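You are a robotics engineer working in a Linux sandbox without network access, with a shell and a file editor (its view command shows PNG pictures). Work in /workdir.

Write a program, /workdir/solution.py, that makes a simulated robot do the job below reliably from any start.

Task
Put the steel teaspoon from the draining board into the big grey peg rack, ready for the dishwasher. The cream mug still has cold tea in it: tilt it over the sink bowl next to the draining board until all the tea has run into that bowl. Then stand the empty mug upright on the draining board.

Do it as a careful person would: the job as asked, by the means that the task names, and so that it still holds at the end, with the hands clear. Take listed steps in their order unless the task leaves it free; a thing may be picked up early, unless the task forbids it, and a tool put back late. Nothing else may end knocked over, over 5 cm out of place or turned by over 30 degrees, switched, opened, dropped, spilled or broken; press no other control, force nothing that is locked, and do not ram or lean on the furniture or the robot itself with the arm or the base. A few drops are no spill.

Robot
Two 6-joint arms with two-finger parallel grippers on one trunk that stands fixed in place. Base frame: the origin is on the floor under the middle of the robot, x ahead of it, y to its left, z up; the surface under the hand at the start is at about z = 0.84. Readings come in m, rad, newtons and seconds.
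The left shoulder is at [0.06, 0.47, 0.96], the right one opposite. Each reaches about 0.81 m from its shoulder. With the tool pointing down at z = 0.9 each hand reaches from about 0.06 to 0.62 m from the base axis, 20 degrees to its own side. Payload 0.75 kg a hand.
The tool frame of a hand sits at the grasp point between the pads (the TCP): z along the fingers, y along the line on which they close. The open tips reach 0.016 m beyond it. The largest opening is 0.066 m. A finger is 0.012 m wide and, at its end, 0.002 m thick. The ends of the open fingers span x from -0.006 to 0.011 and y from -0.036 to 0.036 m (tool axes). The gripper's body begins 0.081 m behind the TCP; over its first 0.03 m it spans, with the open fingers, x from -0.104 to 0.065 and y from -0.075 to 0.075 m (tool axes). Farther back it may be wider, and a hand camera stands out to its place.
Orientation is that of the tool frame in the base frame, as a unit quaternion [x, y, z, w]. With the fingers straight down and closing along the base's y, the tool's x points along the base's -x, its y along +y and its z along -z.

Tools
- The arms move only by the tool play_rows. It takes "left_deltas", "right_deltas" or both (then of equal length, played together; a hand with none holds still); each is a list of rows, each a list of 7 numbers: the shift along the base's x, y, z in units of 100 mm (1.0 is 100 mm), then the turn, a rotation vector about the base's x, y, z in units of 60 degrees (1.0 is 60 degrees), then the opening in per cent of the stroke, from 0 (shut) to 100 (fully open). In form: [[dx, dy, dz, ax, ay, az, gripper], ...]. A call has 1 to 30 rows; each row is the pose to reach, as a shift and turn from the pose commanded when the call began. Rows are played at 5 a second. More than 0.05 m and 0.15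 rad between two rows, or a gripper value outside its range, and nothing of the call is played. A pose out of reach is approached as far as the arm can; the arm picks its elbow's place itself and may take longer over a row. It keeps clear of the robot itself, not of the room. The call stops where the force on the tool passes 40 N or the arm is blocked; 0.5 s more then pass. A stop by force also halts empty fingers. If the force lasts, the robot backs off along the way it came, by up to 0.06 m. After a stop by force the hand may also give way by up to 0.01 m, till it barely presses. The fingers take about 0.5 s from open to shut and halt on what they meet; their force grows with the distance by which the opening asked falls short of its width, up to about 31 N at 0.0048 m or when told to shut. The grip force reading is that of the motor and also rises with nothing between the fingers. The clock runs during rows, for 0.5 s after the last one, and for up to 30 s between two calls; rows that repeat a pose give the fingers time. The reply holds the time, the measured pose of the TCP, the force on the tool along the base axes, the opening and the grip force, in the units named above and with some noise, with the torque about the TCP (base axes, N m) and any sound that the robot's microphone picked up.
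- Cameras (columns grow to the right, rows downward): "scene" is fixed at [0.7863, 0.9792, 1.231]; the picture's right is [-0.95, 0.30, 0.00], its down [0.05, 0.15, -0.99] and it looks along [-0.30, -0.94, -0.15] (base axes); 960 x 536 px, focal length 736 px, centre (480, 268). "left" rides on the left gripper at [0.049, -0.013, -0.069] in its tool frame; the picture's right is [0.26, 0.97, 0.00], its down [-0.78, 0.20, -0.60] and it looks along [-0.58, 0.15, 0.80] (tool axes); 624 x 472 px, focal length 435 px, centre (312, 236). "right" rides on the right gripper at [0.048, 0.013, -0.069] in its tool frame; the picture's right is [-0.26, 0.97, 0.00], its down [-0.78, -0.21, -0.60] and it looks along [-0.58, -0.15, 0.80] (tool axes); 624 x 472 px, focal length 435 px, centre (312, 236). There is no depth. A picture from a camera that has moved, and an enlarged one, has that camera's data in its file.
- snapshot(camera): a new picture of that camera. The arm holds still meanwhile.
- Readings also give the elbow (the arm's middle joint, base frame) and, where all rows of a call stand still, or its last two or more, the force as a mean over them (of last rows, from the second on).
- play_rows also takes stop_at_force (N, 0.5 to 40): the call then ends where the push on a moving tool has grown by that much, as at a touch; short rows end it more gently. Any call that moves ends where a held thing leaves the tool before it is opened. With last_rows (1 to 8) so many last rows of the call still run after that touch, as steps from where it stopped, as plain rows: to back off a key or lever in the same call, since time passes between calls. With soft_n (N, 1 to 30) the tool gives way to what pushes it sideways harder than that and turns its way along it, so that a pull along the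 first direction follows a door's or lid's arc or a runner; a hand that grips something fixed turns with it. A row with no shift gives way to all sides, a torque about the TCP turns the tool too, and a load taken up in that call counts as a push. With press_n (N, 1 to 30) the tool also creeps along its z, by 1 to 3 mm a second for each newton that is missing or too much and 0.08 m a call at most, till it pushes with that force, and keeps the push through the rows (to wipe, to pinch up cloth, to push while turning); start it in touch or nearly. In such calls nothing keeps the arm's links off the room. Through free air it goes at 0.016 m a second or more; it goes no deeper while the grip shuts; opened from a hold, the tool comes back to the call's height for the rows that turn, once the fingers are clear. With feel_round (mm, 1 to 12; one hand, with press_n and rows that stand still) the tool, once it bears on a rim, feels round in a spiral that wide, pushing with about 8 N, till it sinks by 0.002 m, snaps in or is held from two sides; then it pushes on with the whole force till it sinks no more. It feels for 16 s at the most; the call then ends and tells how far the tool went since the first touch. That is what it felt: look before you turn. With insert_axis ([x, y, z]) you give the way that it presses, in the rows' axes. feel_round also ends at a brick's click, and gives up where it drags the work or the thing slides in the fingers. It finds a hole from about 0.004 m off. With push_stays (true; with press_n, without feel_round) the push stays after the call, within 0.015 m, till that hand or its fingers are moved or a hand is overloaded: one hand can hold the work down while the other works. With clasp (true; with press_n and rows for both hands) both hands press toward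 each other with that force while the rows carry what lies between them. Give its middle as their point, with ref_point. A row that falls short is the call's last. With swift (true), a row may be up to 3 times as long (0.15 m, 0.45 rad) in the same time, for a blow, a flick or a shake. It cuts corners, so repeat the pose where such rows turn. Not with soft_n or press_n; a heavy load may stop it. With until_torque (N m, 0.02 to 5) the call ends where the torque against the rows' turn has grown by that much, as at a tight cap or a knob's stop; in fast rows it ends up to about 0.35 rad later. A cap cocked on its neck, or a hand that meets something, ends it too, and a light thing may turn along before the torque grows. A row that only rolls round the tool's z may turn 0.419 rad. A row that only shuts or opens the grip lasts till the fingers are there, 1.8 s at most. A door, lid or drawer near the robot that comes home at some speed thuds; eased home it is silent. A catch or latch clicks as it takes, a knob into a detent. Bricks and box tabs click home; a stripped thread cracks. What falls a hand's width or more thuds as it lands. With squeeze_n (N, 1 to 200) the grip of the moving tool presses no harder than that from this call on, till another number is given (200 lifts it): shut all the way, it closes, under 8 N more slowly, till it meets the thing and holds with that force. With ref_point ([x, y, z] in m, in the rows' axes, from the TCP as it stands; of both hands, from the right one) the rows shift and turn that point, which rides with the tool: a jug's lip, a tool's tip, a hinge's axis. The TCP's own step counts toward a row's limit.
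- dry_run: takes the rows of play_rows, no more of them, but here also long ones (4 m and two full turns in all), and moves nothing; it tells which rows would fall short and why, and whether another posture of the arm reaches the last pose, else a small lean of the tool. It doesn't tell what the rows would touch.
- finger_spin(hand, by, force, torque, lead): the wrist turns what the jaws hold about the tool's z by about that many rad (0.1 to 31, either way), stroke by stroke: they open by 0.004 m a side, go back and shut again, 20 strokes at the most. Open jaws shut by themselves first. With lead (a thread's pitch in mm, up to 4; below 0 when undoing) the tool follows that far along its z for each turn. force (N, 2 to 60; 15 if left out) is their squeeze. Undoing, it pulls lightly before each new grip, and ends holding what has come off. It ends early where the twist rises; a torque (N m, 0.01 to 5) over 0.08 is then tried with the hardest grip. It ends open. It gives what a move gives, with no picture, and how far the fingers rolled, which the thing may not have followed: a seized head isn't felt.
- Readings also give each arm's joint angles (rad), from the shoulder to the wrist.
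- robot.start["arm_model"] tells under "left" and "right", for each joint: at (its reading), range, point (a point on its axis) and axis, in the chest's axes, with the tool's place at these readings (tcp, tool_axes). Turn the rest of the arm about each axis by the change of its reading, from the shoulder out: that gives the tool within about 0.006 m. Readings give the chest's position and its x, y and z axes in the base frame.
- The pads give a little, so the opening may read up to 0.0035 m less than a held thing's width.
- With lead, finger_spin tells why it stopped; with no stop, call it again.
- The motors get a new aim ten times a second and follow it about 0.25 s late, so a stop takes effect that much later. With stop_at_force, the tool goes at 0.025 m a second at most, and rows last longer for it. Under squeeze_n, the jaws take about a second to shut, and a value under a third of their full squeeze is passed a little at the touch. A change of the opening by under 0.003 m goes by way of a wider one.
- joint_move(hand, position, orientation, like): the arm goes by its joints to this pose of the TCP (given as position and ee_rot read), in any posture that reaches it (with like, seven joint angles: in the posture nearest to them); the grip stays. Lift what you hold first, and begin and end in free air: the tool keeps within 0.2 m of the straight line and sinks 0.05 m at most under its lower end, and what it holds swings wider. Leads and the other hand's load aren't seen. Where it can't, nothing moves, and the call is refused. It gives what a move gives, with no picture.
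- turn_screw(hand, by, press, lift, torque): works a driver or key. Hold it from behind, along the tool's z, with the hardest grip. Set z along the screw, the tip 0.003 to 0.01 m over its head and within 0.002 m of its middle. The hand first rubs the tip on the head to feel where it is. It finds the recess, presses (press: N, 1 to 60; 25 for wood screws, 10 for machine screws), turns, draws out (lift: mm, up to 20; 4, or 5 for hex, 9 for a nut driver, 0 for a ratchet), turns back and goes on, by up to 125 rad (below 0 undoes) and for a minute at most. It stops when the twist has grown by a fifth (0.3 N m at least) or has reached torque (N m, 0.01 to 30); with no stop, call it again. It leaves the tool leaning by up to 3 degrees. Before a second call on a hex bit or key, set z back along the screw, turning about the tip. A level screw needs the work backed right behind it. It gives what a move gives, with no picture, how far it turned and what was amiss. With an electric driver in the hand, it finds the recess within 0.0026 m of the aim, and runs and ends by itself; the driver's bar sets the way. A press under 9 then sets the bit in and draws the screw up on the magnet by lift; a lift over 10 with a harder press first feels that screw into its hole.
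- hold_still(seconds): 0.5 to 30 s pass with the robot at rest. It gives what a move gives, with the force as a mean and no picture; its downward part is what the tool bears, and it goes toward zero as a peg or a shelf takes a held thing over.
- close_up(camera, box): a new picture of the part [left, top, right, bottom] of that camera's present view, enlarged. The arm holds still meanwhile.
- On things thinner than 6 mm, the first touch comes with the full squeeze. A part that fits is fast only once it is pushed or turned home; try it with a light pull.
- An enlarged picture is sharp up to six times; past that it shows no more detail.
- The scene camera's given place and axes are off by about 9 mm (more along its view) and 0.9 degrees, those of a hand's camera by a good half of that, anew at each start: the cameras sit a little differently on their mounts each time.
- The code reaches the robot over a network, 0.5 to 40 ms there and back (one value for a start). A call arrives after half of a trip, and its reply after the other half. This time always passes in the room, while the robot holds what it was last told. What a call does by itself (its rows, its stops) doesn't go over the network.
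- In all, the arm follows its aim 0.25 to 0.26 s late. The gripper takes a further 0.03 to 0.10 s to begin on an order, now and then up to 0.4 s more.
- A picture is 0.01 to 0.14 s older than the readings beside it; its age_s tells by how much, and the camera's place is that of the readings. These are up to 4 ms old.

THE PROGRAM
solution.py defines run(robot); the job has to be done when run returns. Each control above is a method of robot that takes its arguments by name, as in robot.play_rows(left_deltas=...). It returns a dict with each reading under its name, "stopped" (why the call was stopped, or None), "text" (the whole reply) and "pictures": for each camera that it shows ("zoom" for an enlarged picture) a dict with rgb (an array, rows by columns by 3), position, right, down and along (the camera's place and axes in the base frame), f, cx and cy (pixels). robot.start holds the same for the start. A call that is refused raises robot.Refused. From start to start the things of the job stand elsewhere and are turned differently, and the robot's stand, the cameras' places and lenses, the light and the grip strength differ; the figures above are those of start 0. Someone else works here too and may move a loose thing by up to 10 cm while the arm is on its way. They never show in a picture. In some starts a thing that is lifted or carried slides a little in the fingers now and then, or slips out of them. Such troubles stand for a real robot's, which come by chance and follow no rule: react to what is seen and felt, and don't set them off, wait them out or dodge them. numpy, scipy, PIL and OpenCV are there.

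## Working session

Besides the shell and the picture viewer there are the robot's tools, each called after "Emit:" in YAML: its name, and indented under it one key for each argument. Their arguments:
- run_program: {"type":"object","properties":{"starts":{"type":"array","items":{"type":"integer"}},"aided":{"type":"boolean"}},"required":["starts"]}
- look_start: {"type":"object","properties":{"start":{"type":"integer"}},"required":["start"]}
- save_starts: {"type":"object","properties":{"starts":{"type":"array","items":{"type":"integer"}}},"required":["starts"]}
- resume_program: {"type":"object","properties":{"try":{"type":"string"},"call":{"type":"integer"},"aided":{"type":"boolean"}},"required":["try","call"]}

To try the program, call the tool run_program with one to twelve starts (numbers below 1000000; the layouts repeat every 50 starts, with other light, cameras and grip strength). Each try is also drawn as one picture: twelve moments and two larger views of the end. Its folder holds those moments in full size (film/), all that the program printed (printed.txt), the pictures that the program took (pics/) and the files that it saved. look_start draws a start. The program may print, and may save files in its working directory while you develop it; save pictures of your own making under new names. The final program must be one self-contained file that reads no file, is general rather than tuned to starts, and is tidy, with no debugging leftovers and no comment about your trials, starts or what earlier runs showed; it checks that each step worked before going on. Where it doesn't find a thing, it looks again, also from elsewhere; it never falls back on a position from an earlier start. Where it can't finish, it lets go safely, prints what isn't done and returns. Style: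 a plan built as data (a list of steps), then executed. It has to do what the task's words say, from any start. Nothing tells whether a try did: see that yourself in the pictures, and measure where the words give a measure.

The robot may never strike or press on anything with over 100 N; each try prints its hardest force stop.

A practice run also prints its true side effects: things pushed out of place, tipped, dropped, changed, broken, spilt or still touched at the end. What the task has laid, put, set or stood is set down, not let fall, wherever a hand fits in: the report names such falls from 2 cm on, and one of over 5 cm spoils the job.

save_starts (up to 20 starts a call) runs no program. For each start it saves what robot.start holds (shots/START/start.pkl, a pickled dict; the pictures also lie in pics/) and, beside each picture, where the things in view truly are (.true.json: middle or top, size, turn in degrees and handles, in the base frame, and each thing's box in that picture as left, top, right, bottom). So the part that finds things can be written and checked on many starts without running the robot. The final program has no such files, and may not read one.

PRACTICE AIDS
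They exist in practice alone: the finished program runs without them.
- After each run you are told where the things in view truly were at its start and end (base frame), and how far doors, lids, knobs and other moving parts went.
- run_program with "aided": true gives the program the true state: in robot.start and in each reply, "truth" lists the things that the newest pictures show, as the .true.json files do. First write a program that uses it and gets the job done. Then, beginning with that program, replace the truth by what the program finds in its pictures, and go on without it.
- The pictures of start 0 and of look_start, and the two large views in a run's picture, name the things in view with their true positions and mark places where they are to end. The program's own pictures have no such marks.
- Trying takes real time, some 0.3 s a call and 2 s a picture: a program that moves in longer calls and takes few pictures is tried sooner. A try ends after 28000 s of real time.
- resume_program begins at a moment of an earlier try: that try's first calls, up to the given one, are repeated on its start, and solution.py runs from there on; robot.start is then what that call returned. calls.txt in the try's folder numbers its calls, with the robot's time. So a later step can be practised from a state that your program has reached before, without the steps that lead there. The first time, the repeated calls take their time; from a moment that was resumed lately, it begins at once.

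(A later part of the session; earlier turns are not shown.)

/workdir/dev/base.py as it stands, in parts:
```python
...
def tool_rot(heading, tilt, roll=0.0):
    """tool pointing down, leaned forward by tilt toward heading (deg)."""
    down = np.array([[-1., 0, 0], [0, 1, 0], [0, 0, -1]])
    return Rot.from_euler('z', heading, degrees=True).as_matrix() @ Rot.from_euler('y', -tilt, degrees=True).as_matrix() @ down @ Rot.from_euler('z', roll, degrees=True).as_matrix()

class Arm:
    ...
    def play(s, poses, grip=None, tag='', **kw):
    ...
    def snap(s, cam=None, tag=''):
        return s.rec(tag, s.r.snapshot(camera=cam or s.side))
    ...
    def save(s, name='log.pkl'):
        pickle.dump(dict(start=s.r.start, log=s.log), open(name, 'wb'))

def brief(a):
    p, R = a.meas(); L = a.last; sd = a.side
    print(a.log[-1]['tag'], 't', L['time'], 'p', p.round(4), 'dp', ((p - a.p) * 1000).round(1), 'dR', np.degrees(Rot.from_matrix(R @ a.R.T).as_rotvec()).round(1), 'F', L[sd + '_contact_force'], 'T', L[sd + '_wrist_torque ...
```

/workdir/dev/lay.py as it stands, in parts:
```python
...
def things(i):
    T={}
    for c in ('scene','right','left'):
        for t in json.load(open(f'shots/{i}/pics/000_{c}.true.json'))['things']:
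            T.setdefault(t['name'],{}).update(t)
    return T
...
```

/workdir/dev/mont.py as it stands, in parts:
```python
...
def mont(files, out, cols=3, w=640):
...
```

View /workdir/dev/m1.png

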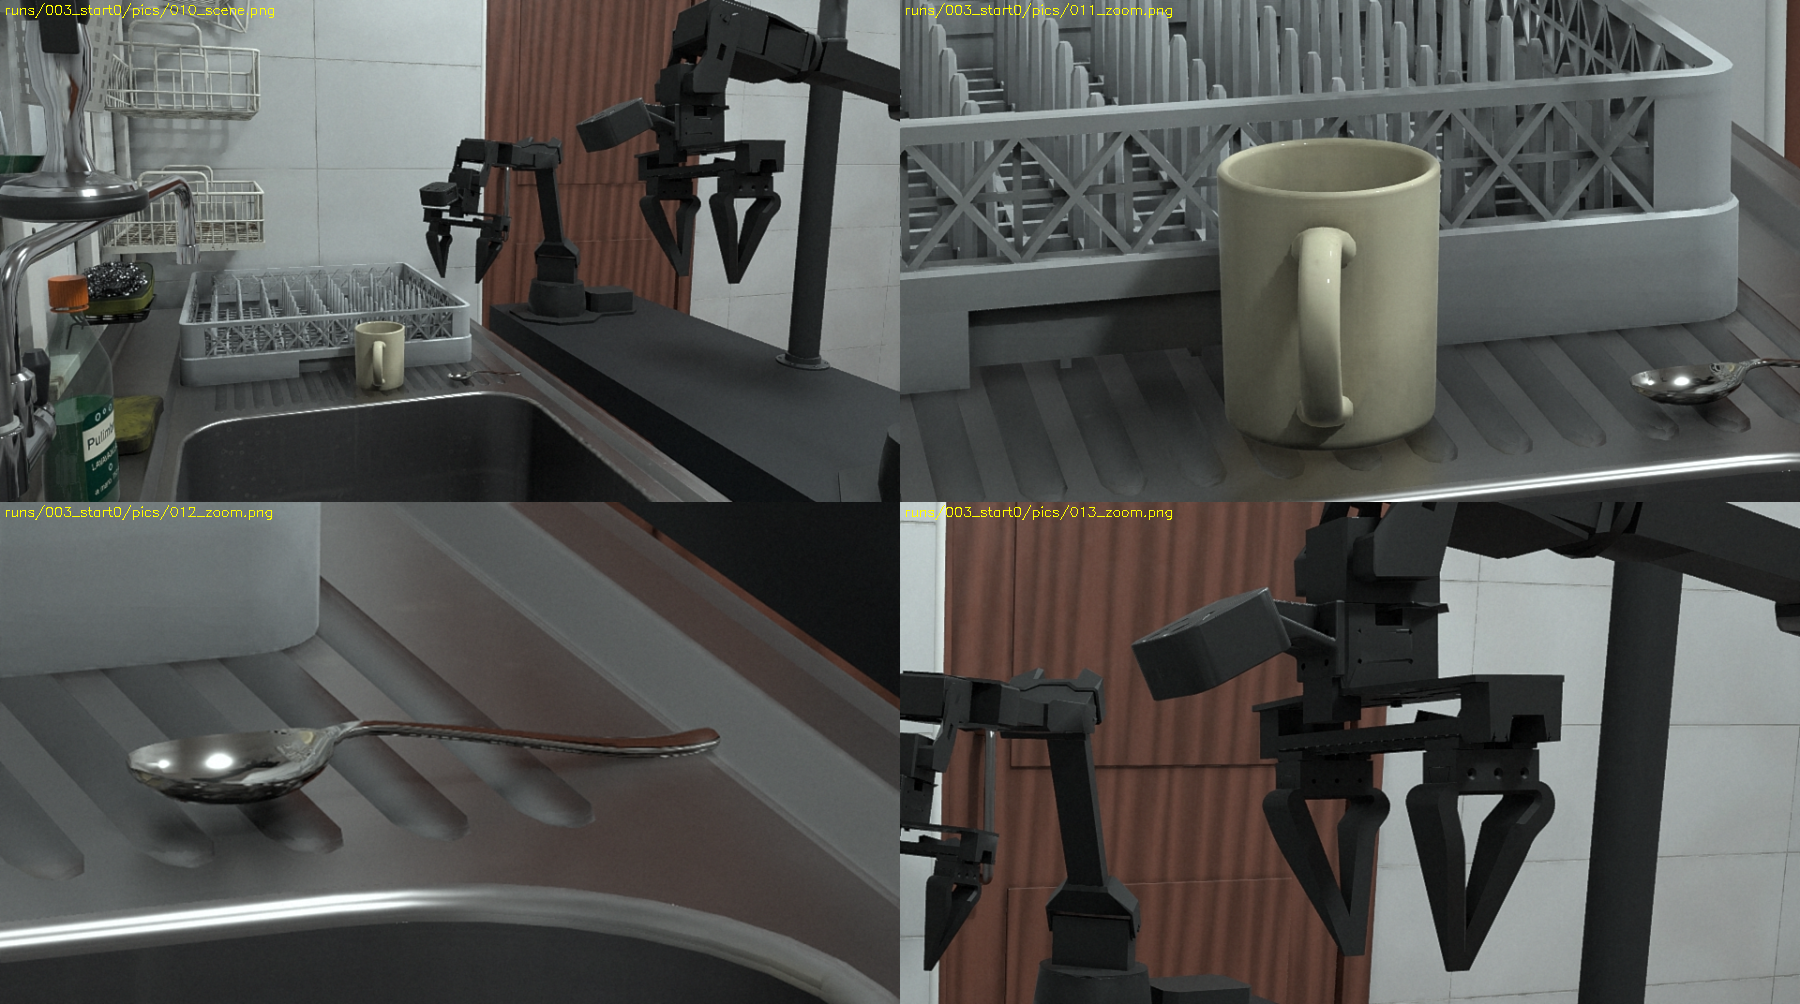

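View /workdir/runs/003_start0/film.png

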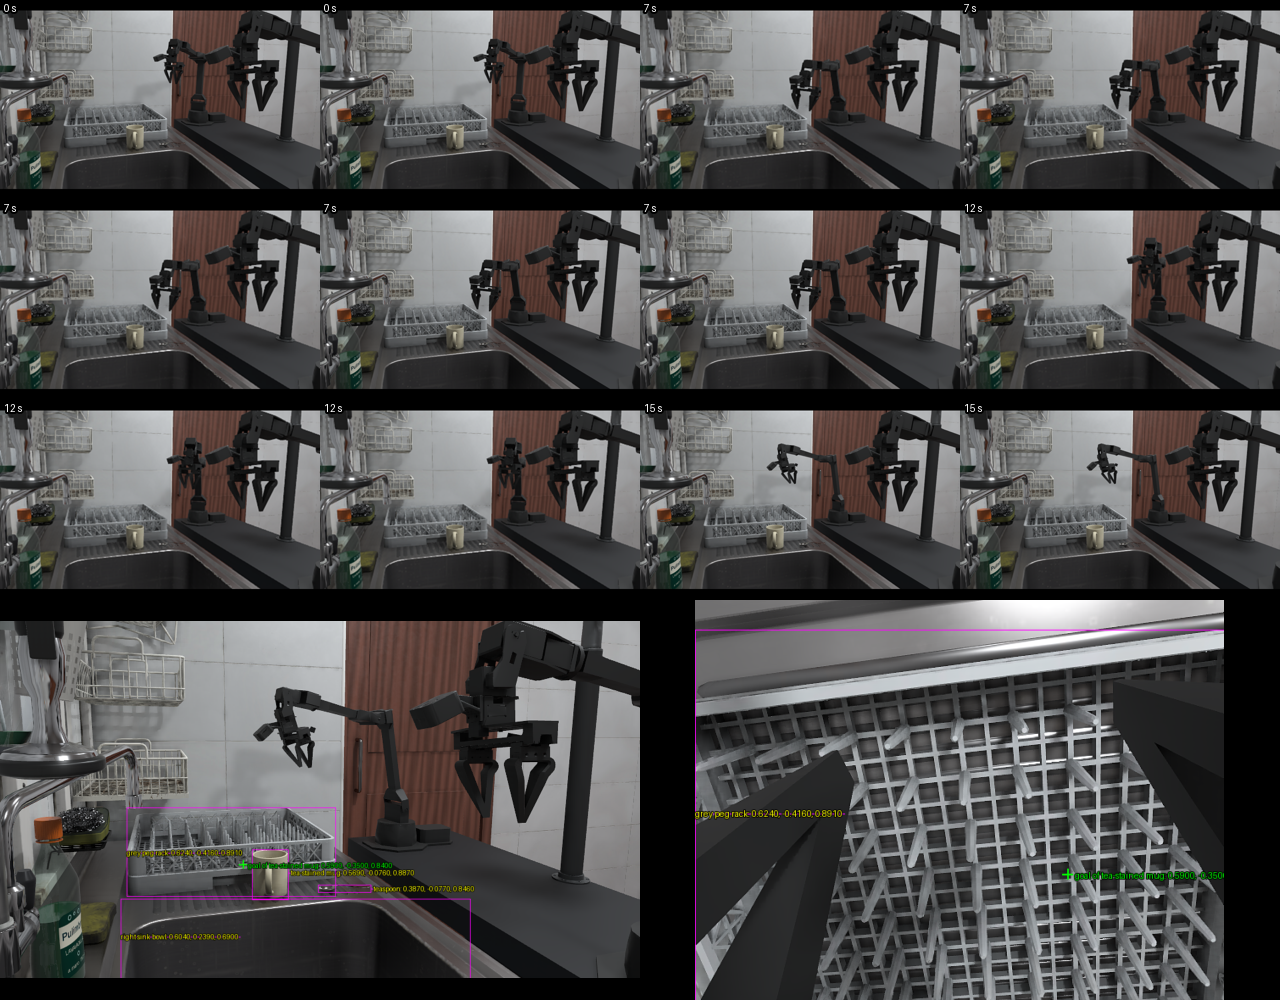

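```bash
cd /workdir; cat > dev/kin.py <<'E'
class Kin:
    """Closed-form kinematics of one arm, from the robot's own arm model."""
    def __init__(self, start, side):
        m = start['arm_model'][side]
        origin, axes = np.array(start['chest position']), np.array(start['chest axes']).T
        keep = [0, 1, 3, 4, 5, 6]
        self.at = np.array(m['at'])[keep]
        self.lim = np.array(m['range'])[keep]
        self.pts = (np.array(m['point'])[keep]) @ axes.T + origin
        ax = np.array(m['axis'])[keep] @ axes.T
        self.axes = ax / np.linalg.norm(ax, axis=1, keepdims=True)
        self.tcp = axes @ np.array(m['tcp']) + origin
        self.R0 = Rot.from_matrix(axes @ np.array(m['tool_axes']).T).as_matrix()
        self.S, elbow, wrist = self.pts[1], self.pts[2], self.pts[4]
        self.L1, self.L2 = np.linalg.norm(elbow - self.S), np.linalg.norm(wrist - elbow)
        self.L3 = np.linalg.norm(self.tcp - wrist)
        lean = lambda v: np.arctan2(np.hypot(v[0], v[1]), v[2])
        self.o1 = lean(elbow - self.S) - self.at[1]
        self.o2 = lean(wrist - elbow) - lean(elbow - self.S) - self.at[2]
    def fk(self, q):
        R, t = np.eye(3), np.zeros(3)
        pts, axes = [], []
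        for k in range(6):
            pts.append(R @ self.pts[k] + t); axes.append(R @ self.axes[k])
            Rk = Rot.from_rotvec(self.axes[k] * (q[k] - self.at[k])).as_matrix()
            t = t + R @ (self.pts[k] - Rk @ self.pts[k]); R = R @ Rk
        return R @ self.tcp + t, R @ self.R0, np.array(pts), np.array(axes)
    def ik(self, p, R):
        """joints (waist, shoulder, elbow, roll, pitch, roll) and the reach to spare"""
        w = p - self.L3 * R[:, 2] - self.S
        d = np.linalg.norm(w); spare = self.L1 + self.L2 - d
        q0 = np.arctan2(w[1], w[0])
        bend = np.arccos(np.clip((d * d - self.L1 ** 2 - self.L2 ** 2) / (2 * self.L1 * self.L2), -1, 1))
        a1 = np.arctan2(np.hypot(w[0], w[1]), w[2]) - np.arctan2(self.L2 * np.sin(bend), self.L1 + self.L2 * np.cos(bend))
        F = Rot.from_euler('ZY', [q0, a1 + bend - np.pi / 2]).as_matrix()
        M = F.T @ R @ np.array([[0, 0, -1.], [0, 1, 0], [1, 0, 0]])
        q4 = np.arccos(np.clip(M[0, 0], -1, 1))
        q3 = np.arctan2(M[1, 0], -M[2, 0]); q5 = np.arctan2(M[0, 1], M[0, 2])
        return np.array([q0, a1 - self.o1, bend - self.o2, q3, q4, q5]), spare
E
cat > dev/t1.py <<'E'
exec(open('dev/base.py').read()); exec(open('dev/kin.py').read())
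D=pickle.load(open('runs/003_start0/log.pkl','rb'))
k=Kin(D['start'],'right'); print(k.L1,k.L2,k.L3,k.o1,k.o2,k.S)
for l in D['log']:
    if 'right_position' in l:
        q=np.array(l['right_joint angles'])[[0,1,3,4,5,6]]
        p=np.array(l['right_position']);R=Rot.from_quat(l['right_ee_rot']).as_matrix()
        pf,Rf,_,_=k.fk(q)
        print(l['tag'],((pf-p)*1000).round(1),np.degrees(Rot.from_matrix(Rf@R.T).as_rotvec()).round(2),q,k.ik(p,R)[0].round(3),k.ik(p,R)[1].round(3))
E
python3 dev/t1.py
```

```text
0.30590505072428265 0.30002443805205603 0.19970663484247586 0.19598833390181947 -0.19581161429952076 [ 0.059806 -0.470112  0.9601  ]
v1 [-0.2 -0.1  0.6] [ 0.1  -0.    0.01] [ 0.972  0.276  0.965 -0.003  1.899  0.972] [ 0.972  0.277  0.966 -0.005  1.898  0.973] 0.044
v2 [-0.2 -0.5  0.8] [-0.02  0.01 -0.04] [0.918 0.483 0.766 0.23  2.039 1.007] [0.918 0.484 0.767 0.229 2.036 1.006] 0.025
v3 [-0.4  0.1 -0. ] [0.09 0.02 0.05] [0.81  0.815 0.281 0.237 2.218 0.937] [0.81  0.824 0.262 0.237 2.227 0.94 ] 0.0
v4 [-0.3  0.2 -0. ] [ 0.06 -0.03  0.08] [ 0.798  0.518  0.965 -0.033  1.527  0.272] [ 0.797  0.519  0.964 -0.034  1.528  0.274] 0.044
v5 [-0.9 -0.1 -0. ] [-0.07  0.14 -0.02] [ 0.983  0.379  1.396 -0.003  1.395  0.983] [ 0.982  0.379  1.396 -0.005  1.392  0.983] 0.106
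v5c [0.  0.  0.3] [0.06 0.03 0.  ] [ 0.984  0.375  1.4   -0.005  1.391  0.986] [ 0.984  0.375  1.401 -0.007  1.39   0.988] 0.107
up [-0.  -0.2 -0.1] [-0.05  0.01  0.02] [ 0.984  0.405  0.805 -0.002  1.929  0.986] [ 0.984  0.405  0.805 -0.002  1.928  0.987] 0.028
rack [-0.  -0.5 -0.4] [-0.04  0.08 -0.14] [0.159 0.213 1.131 0.08  2.136 0.192] [0.16  0.212 1.13  0.08  2.135 0.192] 0.065
```

```bash
cd /workdir; cat > dev/cam.py <<'E'
class Cam:
    def __init__(self, pic):
        self.rgb = np.asarray(pic['rgb'])
        self.pos = np.array(pic['position'], float)
        self.R = Rot.from_matrix(np.array([pic['right'], pic['down'], pic['along']], float).T).as_matrix()
        self.f, self.c = float(pic['f']), np.array([pic['cx'], pic['cy']], float) - 0.5
    def local(self, uv):
        uv = np.asarray(uv, float)
        return np.concatenate([(uv - self.c) / self.f, np.ones(uv.shape[:-1] + (1,))], -1)
    def rays(self, uv): return self.local(uv) @ self.R.T
    def project(self, P):
        q = (np.asarray(P, float) - self.pos) @ self.R
        return q[..., :2] / np.maximum(q[..., 2:], 1e-3) * self.f + self.c
    def on_plane(self, uv, z):
        d = self.rays(uv)
        return self.pos + d * ((z - self.pos[2]) / np.minimum(d[..., 2:], -1e-3))
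    def plan(self, z, x0, x1, y0, y1, res=0.001, img=None):
        """top view: rows along x, cols along y"""
        X, Y = np.meshgrid(np.arange(x0, x1, res), np.arange(y0, y1, res), indexing='ij')
        uv = self.project(np.stack([X, Y, np.full_like(X, z)], -1)).astype(np.float32)
        return cv2.remap(self.rgb if img is None else img, uv[..., 0], uv[..., 1], cv2.INTER_CUBIC)

def segments(cam, minlen=14):
    g = cv2.cvtColor(cam.rgb, cv2.COLOR_RGB2GRAY)
    s = cv2.createLineSegmentDetector(cv2.LSD_REFINE_STD).detect(g)[0].reshape(-1, 2, 2).astype(float)
    L = np.linalg.norm(s[:, 1] - s[:, 0], axis=1)
    return s[L > minlen], L[L > minlen]

def seg_err(cam, s, R):
    """endpoint distance (px) of each segment from the line through its middle and each vanishing point"""
    a, m = cam.local(s[:, 0]), cam.local(s.mean(1))
    l = np.cross(m[:, None, :], R[None, :, :])
    return cam.f * np.einsum('nkj,nj->nk', l, a) / np.linalg.norm(l[..., :2], axis=-1)

def level(cam):
    from scipy.optimize import least_squares
    s, L = segments(cam)
    d = np.zeros(3)
    for tol in (6, 3, 1.5, 1.0, 0.7):
        R = Rot.from_rotvec(d).as_matrix() @ cam.R
        e = np.abs(seg_err(cam, s, R)); k = e.argmin(1); i = np.arange(len(s))
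        ok = e[i, k] < np.radians(tol) * L / 2 + 0.3
        f = lambda d: np.r_[seg_err(cam, s[ok], Rot.from_rotvec(d).as_matrix() @ cam.R)[np.arange(ok.sum()), k[ok]], d * 2]
        r = least_squares(f, d, loss='cauchy', f_scale=0.3 * tol ** 0.5); d = r.x
    cov = np.linalg.inv(r.jac.T @ r.jac) * 0.25 ** 2
    return d, s, k, ok, np.sqrt(np.diag(cov))
E
cat > dev/t2.py <<'E'
exec(open('dev/base.py').read()); exec(open('dev/kin.py').read()); exec(open('dev/cam.py').read())
import sys; sys.path.insert(0,'dev'); from mont import mont
np.set_printoptions(suppress=True, linewidth=200)
D=pickle.load(open('runs/003_start0/log.pkl','rb'))
ims=[]
for l in [D['start']]+D['log']:
    if 'right' in l.get('pictures',{}):
        c=Cam(l['pictures']['right']); d,s,k,ok,sd=level(c)
        print(np.degrees(d).round(2),np.degrees(sd).round(2),[(ok&(k==j)).sum() for j in range(3)])
        im=c.rgb[...,::-1].copy()
        for a,kk,o in zip(s,k,ok): cv2.line(im,tuple(a[0].astype(int)),tuple(a[1].astype(int)),[(0,0,255),(0,255,0),(255,0,0)][kk] if o else (0,255,255),1)
        ims.append(im)
mont(ims[:6],'dev/m1.png',3,624)
for i in range(40):
    st=pickle.load(open(f'shots/{i}/start.pkl','rb'))
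    out=[]
    for n in ('right','scene'):
        c=Cam(st['pictures'][n]); d,s,k,ok,sd=level(c); out+= [np.degrees(d).round(2),np.degrees(sd).round(2)]
    print(i,*out)
E
python3 dev/t2.py
```

```text
[ 0.51 -2.4   7.85] [0.13 0.21 0.06] [np.int64(85), np.int64(234), np.int64(56)]
[ 1.24 -2.33  7.81] [0.08 0.28 0.06] [np.int64(32), np.int64(121), np.int64(46)]
[ 3.27 -0.13  6.98] [0.17 0.1  0.06] [np.int64(27), np.int64(69), np.int64(8)]
[ 5.15 -0.14  6.93] [0.16 0.03 0.06] [np.int64(25), np.int64(79), np.int64(13)]
[-0.01 -3.03  7.94] [0.06 0.3  0.1 ] [np.int64(29), np.int64(59), np.int64(10)]
[ 1.2  -7.25  8.52] [0.13 0.3  0.12] [np.int64(1), np.int64(65), np.int64(11)]
[-1.36 -4.26  1.78] [0.37 1.23 0.25] [np.int64(9), np.int64(9), np.int64(6)]
[ 1.28 -2.5   7.33] [0.13 0.23 0.05] [np.int64(214), np.int64(360), np.int64(68)]
0 [ 0.51 -2.4   7.85] [0.13 0.21 0.06] [-0.2   0.61 -0.11] [0.06 0.05 0.06]
1 [-1.5   0.53  0.49] [0.12 0.21 0.05] [ 0.35 -0.69  0.07] [0.04 0.04 0.04]
2 [-3.14 -0.2   0.93] [0.1  0.3  0.06] [-0.04  0.05 -0.11] [0.07 0.06 0.05]
3 [-2.29  1.04  1.11] [0.08 0.12 0.04] [0.61 0.3  0.1 ] [0.05 0.05 0.05]
4 [-1.63 -0.12 -3.71] [0.16 0.24 0.06] [-0.17  0.15  0.62] [0.05 0.05 0.04]
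5 [ 1.23  0.16 -3.72] [0.08 0.17 0.09] [-0.86  0.19  0.19] [0.05 0.04 0.05]
6 [-2.21  1.06  0.83] [0.13 0.28 0.05] [-0.57  0.13  1.22] [0.05 0.05 0.04]
7 [-1.28 -0.19  2.23] [0.13 0.39 0.05] [-0.5   0.14  0.8 ] [0.06 0.06 0.07]
8 [-1.85 -2.67 -1.38] [0.13 0.23 0.08] [-0.41  0.22  0.37] [0.04 0.05 0.05]
9 [-4.4  -2.97 -2.11] [0.1  0.31 0.05] [-0.14  0.44  0.46] [0.06 0.05 0.05]
10 [2.06 2.28 0.55] [0.12 0.22 0.06] [ 1.02  0.58 -0.25] [0.07 0.05 0.09]
11 [-0.49 -1.55 -1.49] [0.14 0.28 0.06] [ 0.31 -0.83 -0.16] [0.03 0.08 0.05]
12 [-2.36  1.43  0.06] [0.1  0.23 0.04] [ 0.67 -0.55 -0.7 ] [0.03 0.09 0.05]
13 [-1.37 -0.9  -0.61] [0.09 0.2  0.09] [ 0.71  0.04 -0.01] [0.03 0.05 0.05]
14 [-1.96 -0.46  2.99] [0.1  0.25 0.04] [-1.22 -0.26 -0.19] [0.07 0.06 0.04]
15 [ 1.22 -2.1  -0.12] [0.11 0.28 0.06] [ 0.45 -0.63  0.31] [0.06 0.05 0.03]
16 [-3.56 -2.62 -2.61] [0.14 0.18 0.06] [0.03 0.09 0.49] [0.06 0.05 0.04]
17 [-3.04 -1.15  1.32] [0.11 0.26 0.05] [-0.28 -0.52  0.43] [0.05 0.04 0.05]
18 [-1.32 -2.62  0.52] [0.12 0.23 0.06] [ 0.71  0.46 -0.36] [0.05 0.05 0.04]
19 [ 1.24 -1.98  0.44] [0.11 0.19 0.06] [-1.04  0.25  0.86] [0.05 0.06 0.05]
20 [-0.67  4.24 -1.04] [0.13 0.2  0.04] [-0.16  0.65  0.57] [0.06 0.08 0.07]
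21 [-1.22  2.8   2.57] [0.11 0.48 0.05] [-0.1   0.12 -0.98] [0.07 0.05 0.04]
22 [0.6  0.12 2.88] [0.13 0.35 0.06] [-0.05 -0.88 -0.63] [0.06 0.05 0.04]
23 [ 0.82  3.02 -0.2 ] [0.12 0.2  0.05] [-0.63 -0.71  0.19] [0.04 0.05 0.05]
24 [-0.09  4.02 -4.52] [0.11 0.15 0.07] [-0.41 -0.24  0.07] [0.02 0.05 0.  ]
25 [-3.07 -2.98  0.89] [0.09 0.2  0.05] [ 0.03  0.19 -0.76] [0.05 0.06 0.05]
26 [-0.17  1.    1.54] [0.09 0.22 0.06] [ 0.93 -0.37  0.83] [0.04 0.05 0.07]
27 [ 0.37  1.24 -2.82] [0.11 0.21 0.05] [ 0.47 -0.24 -0.33] [0.05 0.04 0.04]
28 [ 1.37  1.33 -3.55] [0.12 0.11 0.08] [-0.17  1.2   0.09] [0.04 0.04 0.04]
29 [-0.85 -0.18  2.78] [0.11 0.22 0.04] [ 0.38  0.01 -0.24] [0.05 0.05 0.04]
30 [ 0.03 -2.23  3.24] [0.11 0.26 0.06] [0.25 0.33 0.09] [0.05 0.07 0.04]
31 [-3.56  2.6  -2.24] [0.13 0.08 0.06] [0.38 0.12 0.29] [0.02 0.06 0.05]
32 [-0.06 -1.83  0.74] [0.08 0.28 0.04] [-1.1   0.51 -0.45] [0.05 0.05 0.05]
33 [ 1.76  1.5  -0.05] [0.11 0.1  0.06] [0.57 0.72 1.04] [0.09 0.06 0.08]
34 [-0.91 -2.8  -2.33] [0.12 0.22 0.05] [-0.63  0.47 -0.57] [0.05 0.05 0.04]
35 [-0.79 -2.67 -0.9 ] [0.13 0.2  0.05] [0.53 0.27 0.46] [0.04 0.04 0.04]
36 [ 0.97 -0.73  1.42] [0.13 0.22 0.05] [-0.02 -0.35 -0.39] [0.05 0.06 0.04]
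37 [-2.01 -0.28 -3.1 ] [0.11 0.28 0.05] [-0.01 -0.4   1.02] [0.01 0.06 0.04]
38 [3.14 3.78 1.12] [0.12 0.11 0.05] [-0.05  0.05 -0.43] [0.05 0.05 0.04]
39 [-2.36  0.61 -0.18] [0.09 0.15 0.06] [-1.01  0.22 -0.29] [0.03 0.07 0.07]
```

View /workdir/dev/m1.png

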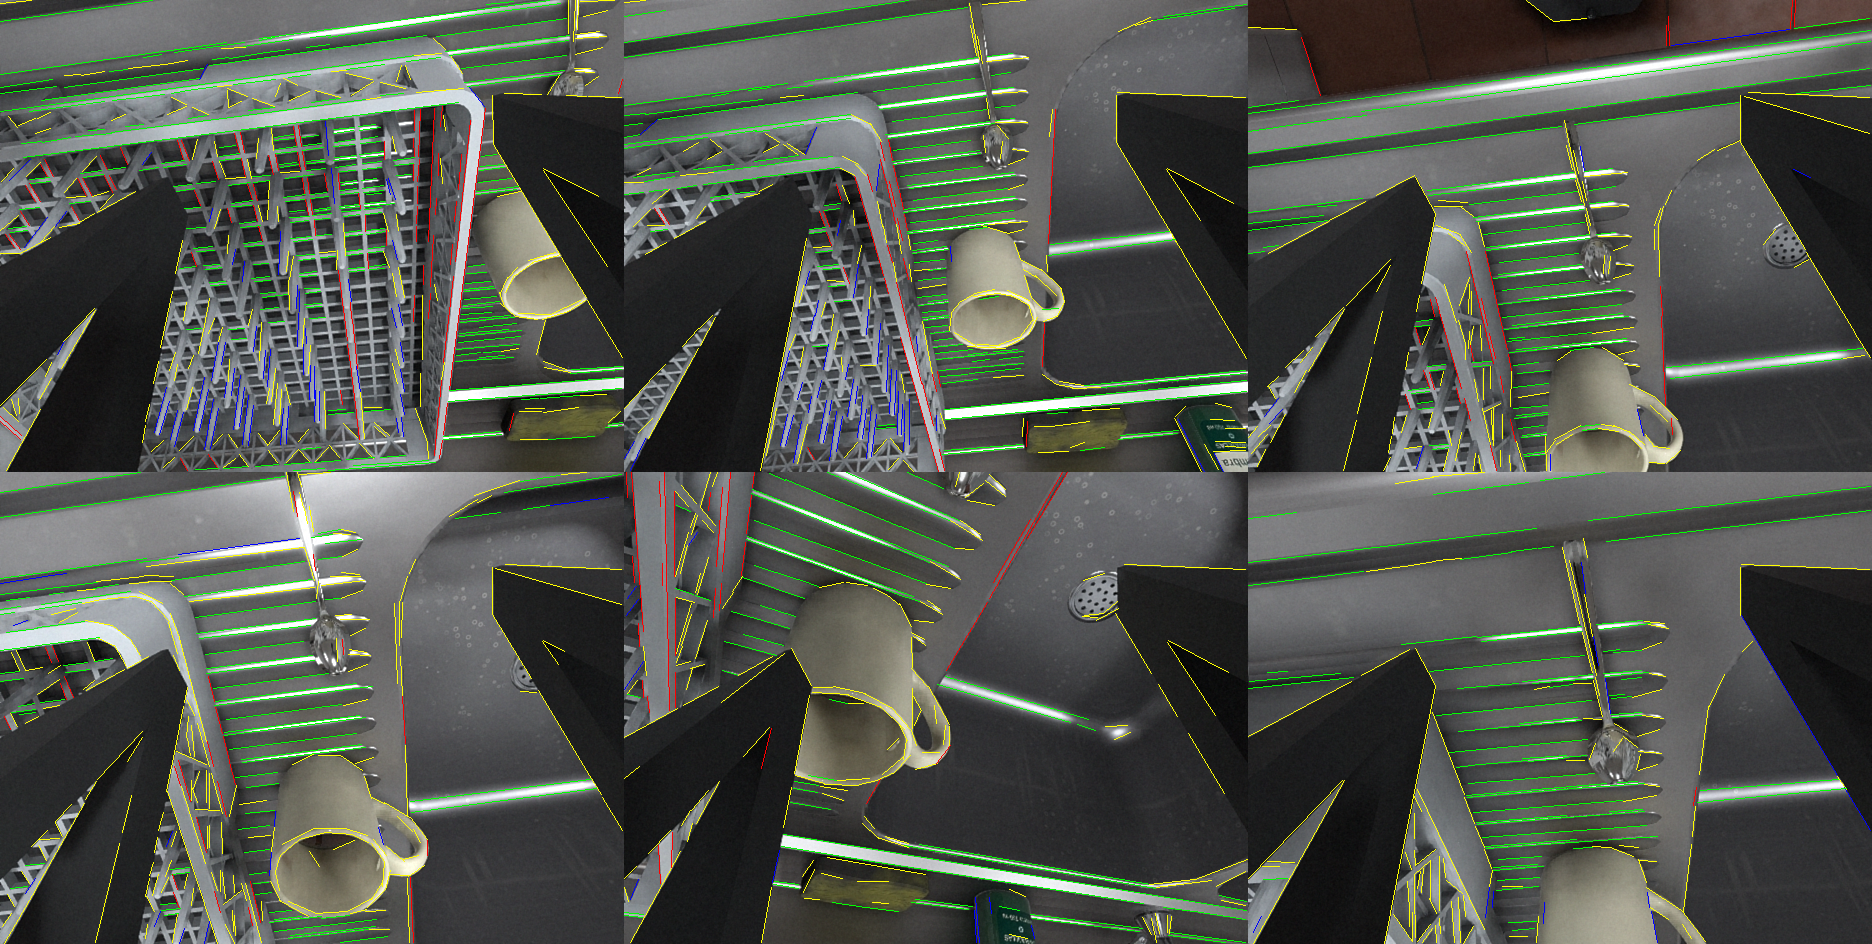

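```bash
cd /workdir; cat > dev/t3.py <<'E'
exec(open('dev/base.py').read()); exec(open('dev/kin.py').read()); exec(open('dev/cam.py').read())
import sys; sys.path.insert(0,'dev'); from mont import mont; from lay import things
np.set_printoptions(suppress=True, linewidth=200)
ims=[]
for i,z in ((5,0.852),(5,0.942),(30,0.852),(30,0.942)):
    st=pickle.load(open(f'shots/{i}/start.pkl','rb')); T=things(i); rc=T['grey peg rack']['top']
    c=Cam(st['pictures']['right']); d=level(c)[0]; Rd=Rot.from_rotvec(d).as_matrix(); c.R=Rd@c.R
    print(c.pos, rc)
    im=c.plan(z,rc[0]-.3,rc[0]+.3,rc[1]-.3,rc[1]+.3,0.6/900)[...,::-1].copy()
    cv2.rectangle(im,(75,75),(825,825),(0,0,255),1); cv2.drawMarker(im,(450,450),(0,0,255))
    ims.append(im)
mont(ims,'dev/m1.png',2,900)
E
python3 dev/t3.py
```

```text
[ 0.2923 -0.3308  1.2195] [0.534, -0.433, 0.852]
[ 0.2923 -0.3308  1.2195] [0.534, -0.433, 0.852]
[ 0.2582 -0.1681  1.1971] [0.605, -0.357, 0.852]
[ 0.2582 -0.1681  1.1971] [0.605, -0.357, 0.852]
```

View /workdir/dev/m1.png

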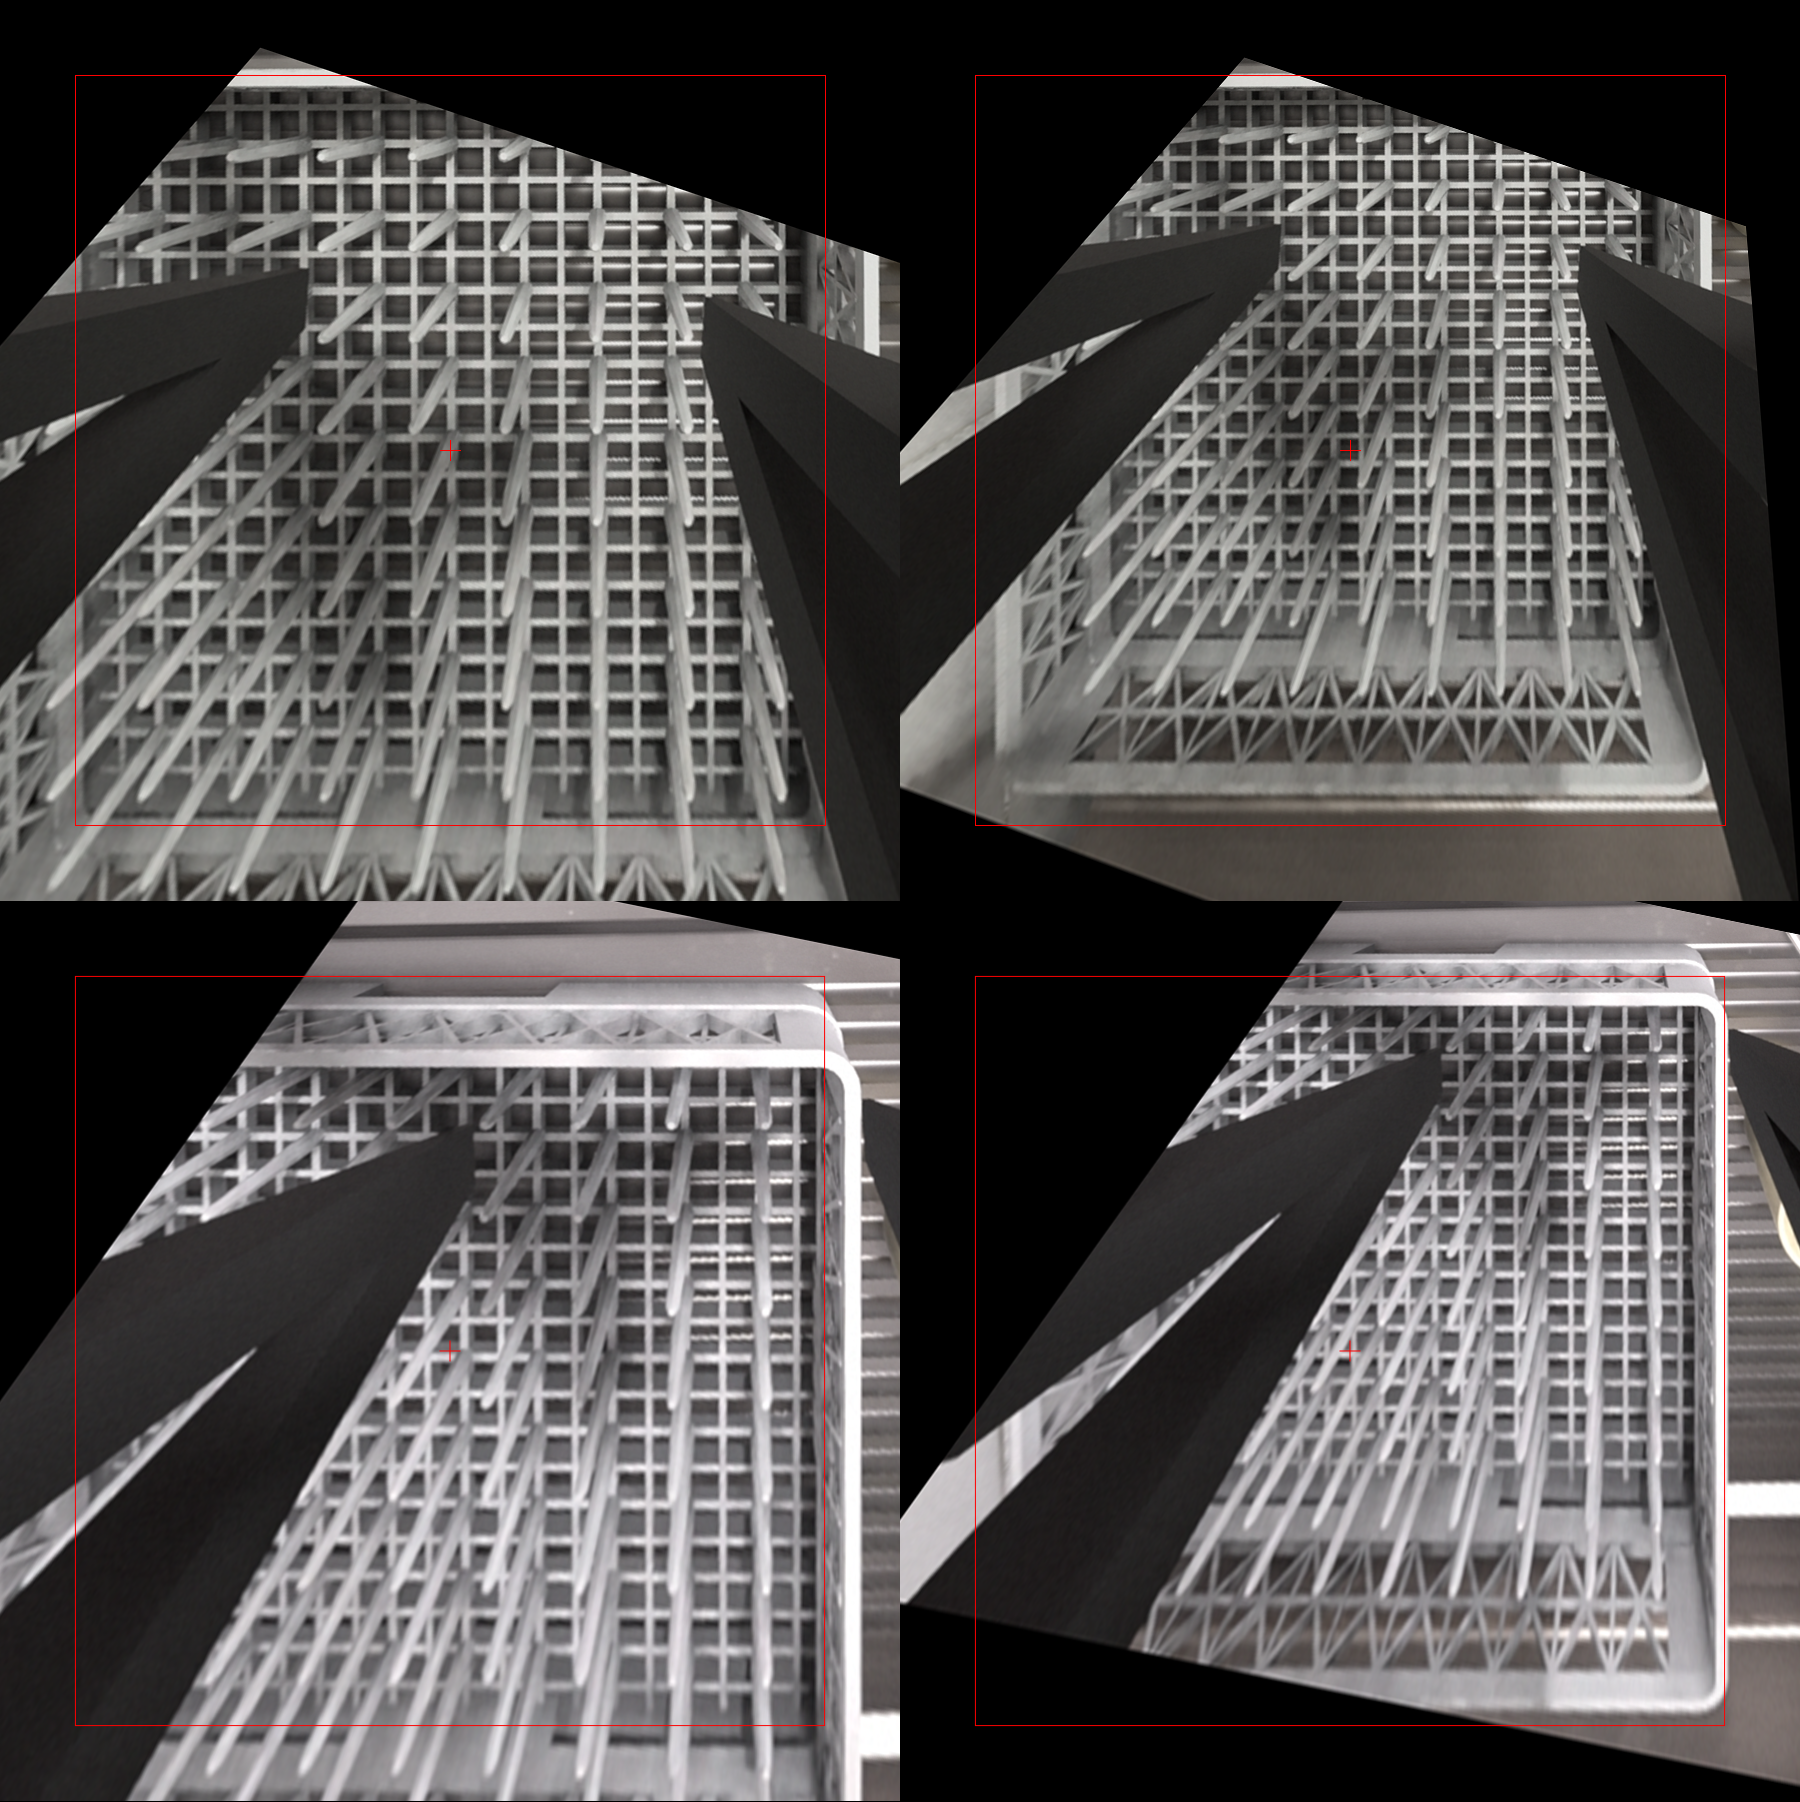

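```bash
cd /workdir; cat >> dev/base.py <<'E'

def jmove(a, kin, p, R, **kw):
    q0, q1 = kin.ik(a.p, a.R)[0], kin.ik(np.array(p, float), R)[0]
    for n in range(1, 200):
        poses = [kin.fk(q0 + (q1 - q0) * k / n)[:2] for k in range(1, n)] + [(np.array(p, float), R)]
        prev = [(a.p, a.R)] + poses
        if all(np.linalg.norm(u[0] - v[0]) < 0.035 and Rot.from_matrix(u[1] @ v[1].T).magnitude() < 0.13 for u, v in zip(prev, poses)): break
    return a.play(poses + [poses[-1]] * 2, **kw)

def feasible(kin, p, R):
    q, spare = kin.ik(np.array(p, float), R)
    return spare > 0.006 and np.all(q > kin.lim[:, 0] + 0.05) and np.all(q < kin.lim[:, 1] - 0.05)
E
cat > dev/x2.py <<'E'
VIEWS = [
 (0.32,-0.40,1.13,0,0,0),(0.36,-0.40,1.06,0,-15,0),(0.40,-0.30,1.05,0,0,0),(0.40,-0.30,1.05,-40,0,0),(0.40,-0.45,1.05,40,0,0),
 (0.50,-0.25,1.08,-90,0,0),(0.50,-0.55,1.08,90,0,0),(0.50,-0.40,1.08,0,30,150),(0.50,-0.40,1.08,0,15,-150),(0.36,-0.35,1.08,0,25,0),
 (0.40,-0.25,1.05,25,35,0),(0.40,-0.25,1.05,25,35,50),(0.40,-0.25,1.05,25,35,-50),(0.33,-0.25,1.01,0,0,0),(0.30,-0.15,1.12,0,0,0),(0.36,-0.12,1.02,-30,0,0),
 (0.42,-0.10,1.02,-90,0,0),(0.30,-0.55,1.12,30,0,0),(0.32,-0.40,1.13,0,0,0),(0.45,-0.40,0.99,0,0,0)]
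def run(robot):
    a = Arm(robot); kin = Kin(robot.start, 'right')
    for i, v in enumerate(VIEWS):
        R = tool_rot(*v[3:])
        if not feasible(kin, v[:3], R): print('skip', v, kin.ik(np.array(v[:3]), R)); continue
        jmove(a, kin, v[:3], R, tag=f'v{i}'); brief(a); a.snap(tag=f'v{i}')
    a.save()
E
cat dev/base.py dev/kin.py dev/x2.py > solution.py; python3 -c "
exec(open('solution.py').read())
k=Kin(pickle.load(open('shots/0/start.pkl','rb')),'right')
for v in VIEWS: print(v, feasible(k,v[:3],tool_rot(*v[3:])), k.ik(np.array(v[:3]),tool_rot(*v[3:]))[0].round(2))
"
```

```text
(0.32, -0.4, 1.13, 0, 0, 0) True [ 0.26 -0.27  1.63  0.    1.79  0.26]
(0.36, -0.4, 1.06, 0, -15, 0) True [ 0.2  -0.    1.6   0.05  1.8   0.2 ]
(0.4, -0.3, 1.05, 0, 0, 0) True [ 0.46  0.07  1.52 -0.    1.55  0.46]
(0.4, -0.3, 1.05, -40, 0, 0) True [ 0.46  0.07  1.52 -0.    1.55  1.16]
(0.4, -0.45, 1.05, 40, 0, 0) True [ 0.06 -0.06  1.68 -0.    1.53 -0.64]
(0.5, -0.25, 1.08, -90, 0, 0) True [0.46 0.55 0.7  0.   1.89 2.03]
(0.5, -0.55, 1.08, 90, 0, 0) True [-0.18  0.33  1.06  0.    1.75 -1.75]
(0.5, -0.4, 1.08, 0, 30, 150) True [ 0.2  -0.04  1.64 -0.12  1.03  2.86]
(0.5, -0.4, 1.08, 0, 15, -150) True [ 0.18  0.12  1.37 -0.05  1.39 -2.44]
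(0.36, -0.35, 1.08, 0, 25, 0) True [ 0.51 -0.37  1.94 -0.22  1.19  0.55]
(0.4, -0.25, 1.05, 25, 35, 0) True [ 0.63 -0.21  1.95 -0.15  0.8   0.27]
(0.4, -0.25, 1.05, 25, 35, 50) True [ 0.63 -0.21  1.95 -0.15  0.8   1.14]
(0.4, -0.25, 1.05, 25, 35, -50) True [ 0.63 -0.21  1.95 -0.15  0.8  -0.61]
(0.33, -0.25, 1.01, 0, 0, 0) True [ 0.68 -0.02  1.77  0.    1.4   0.68]
(0.3, -0.15, 1.12, 0, 0, 0) True [0.93 0.17 1.15 0.   1.82 0.93]
(0.36, -0.12, 1.02, -30, 0, 0) True [ 0.86  0.36  1.21 -0.    1.57  1.39]
(0.42, -0.1, 1.02, -90, 0, 0) True [ 0.8   0.61  0.81 -0.    1.73  2.37]
(0.3, -0.55, 1.12, 30, 0, 0) True [-0.32 -0.33  1.71  0.    1.76 -0.84]
(0.32, -0.4, 1.13, 0, 0, 0) True [ 0.26 -0.27  1.63  0.    1.79  0.26]
(0.45, -0.4, 0.99, 0, 0, 0) True [0.18 0.14 1.62 0.   1.37 0.18]
```

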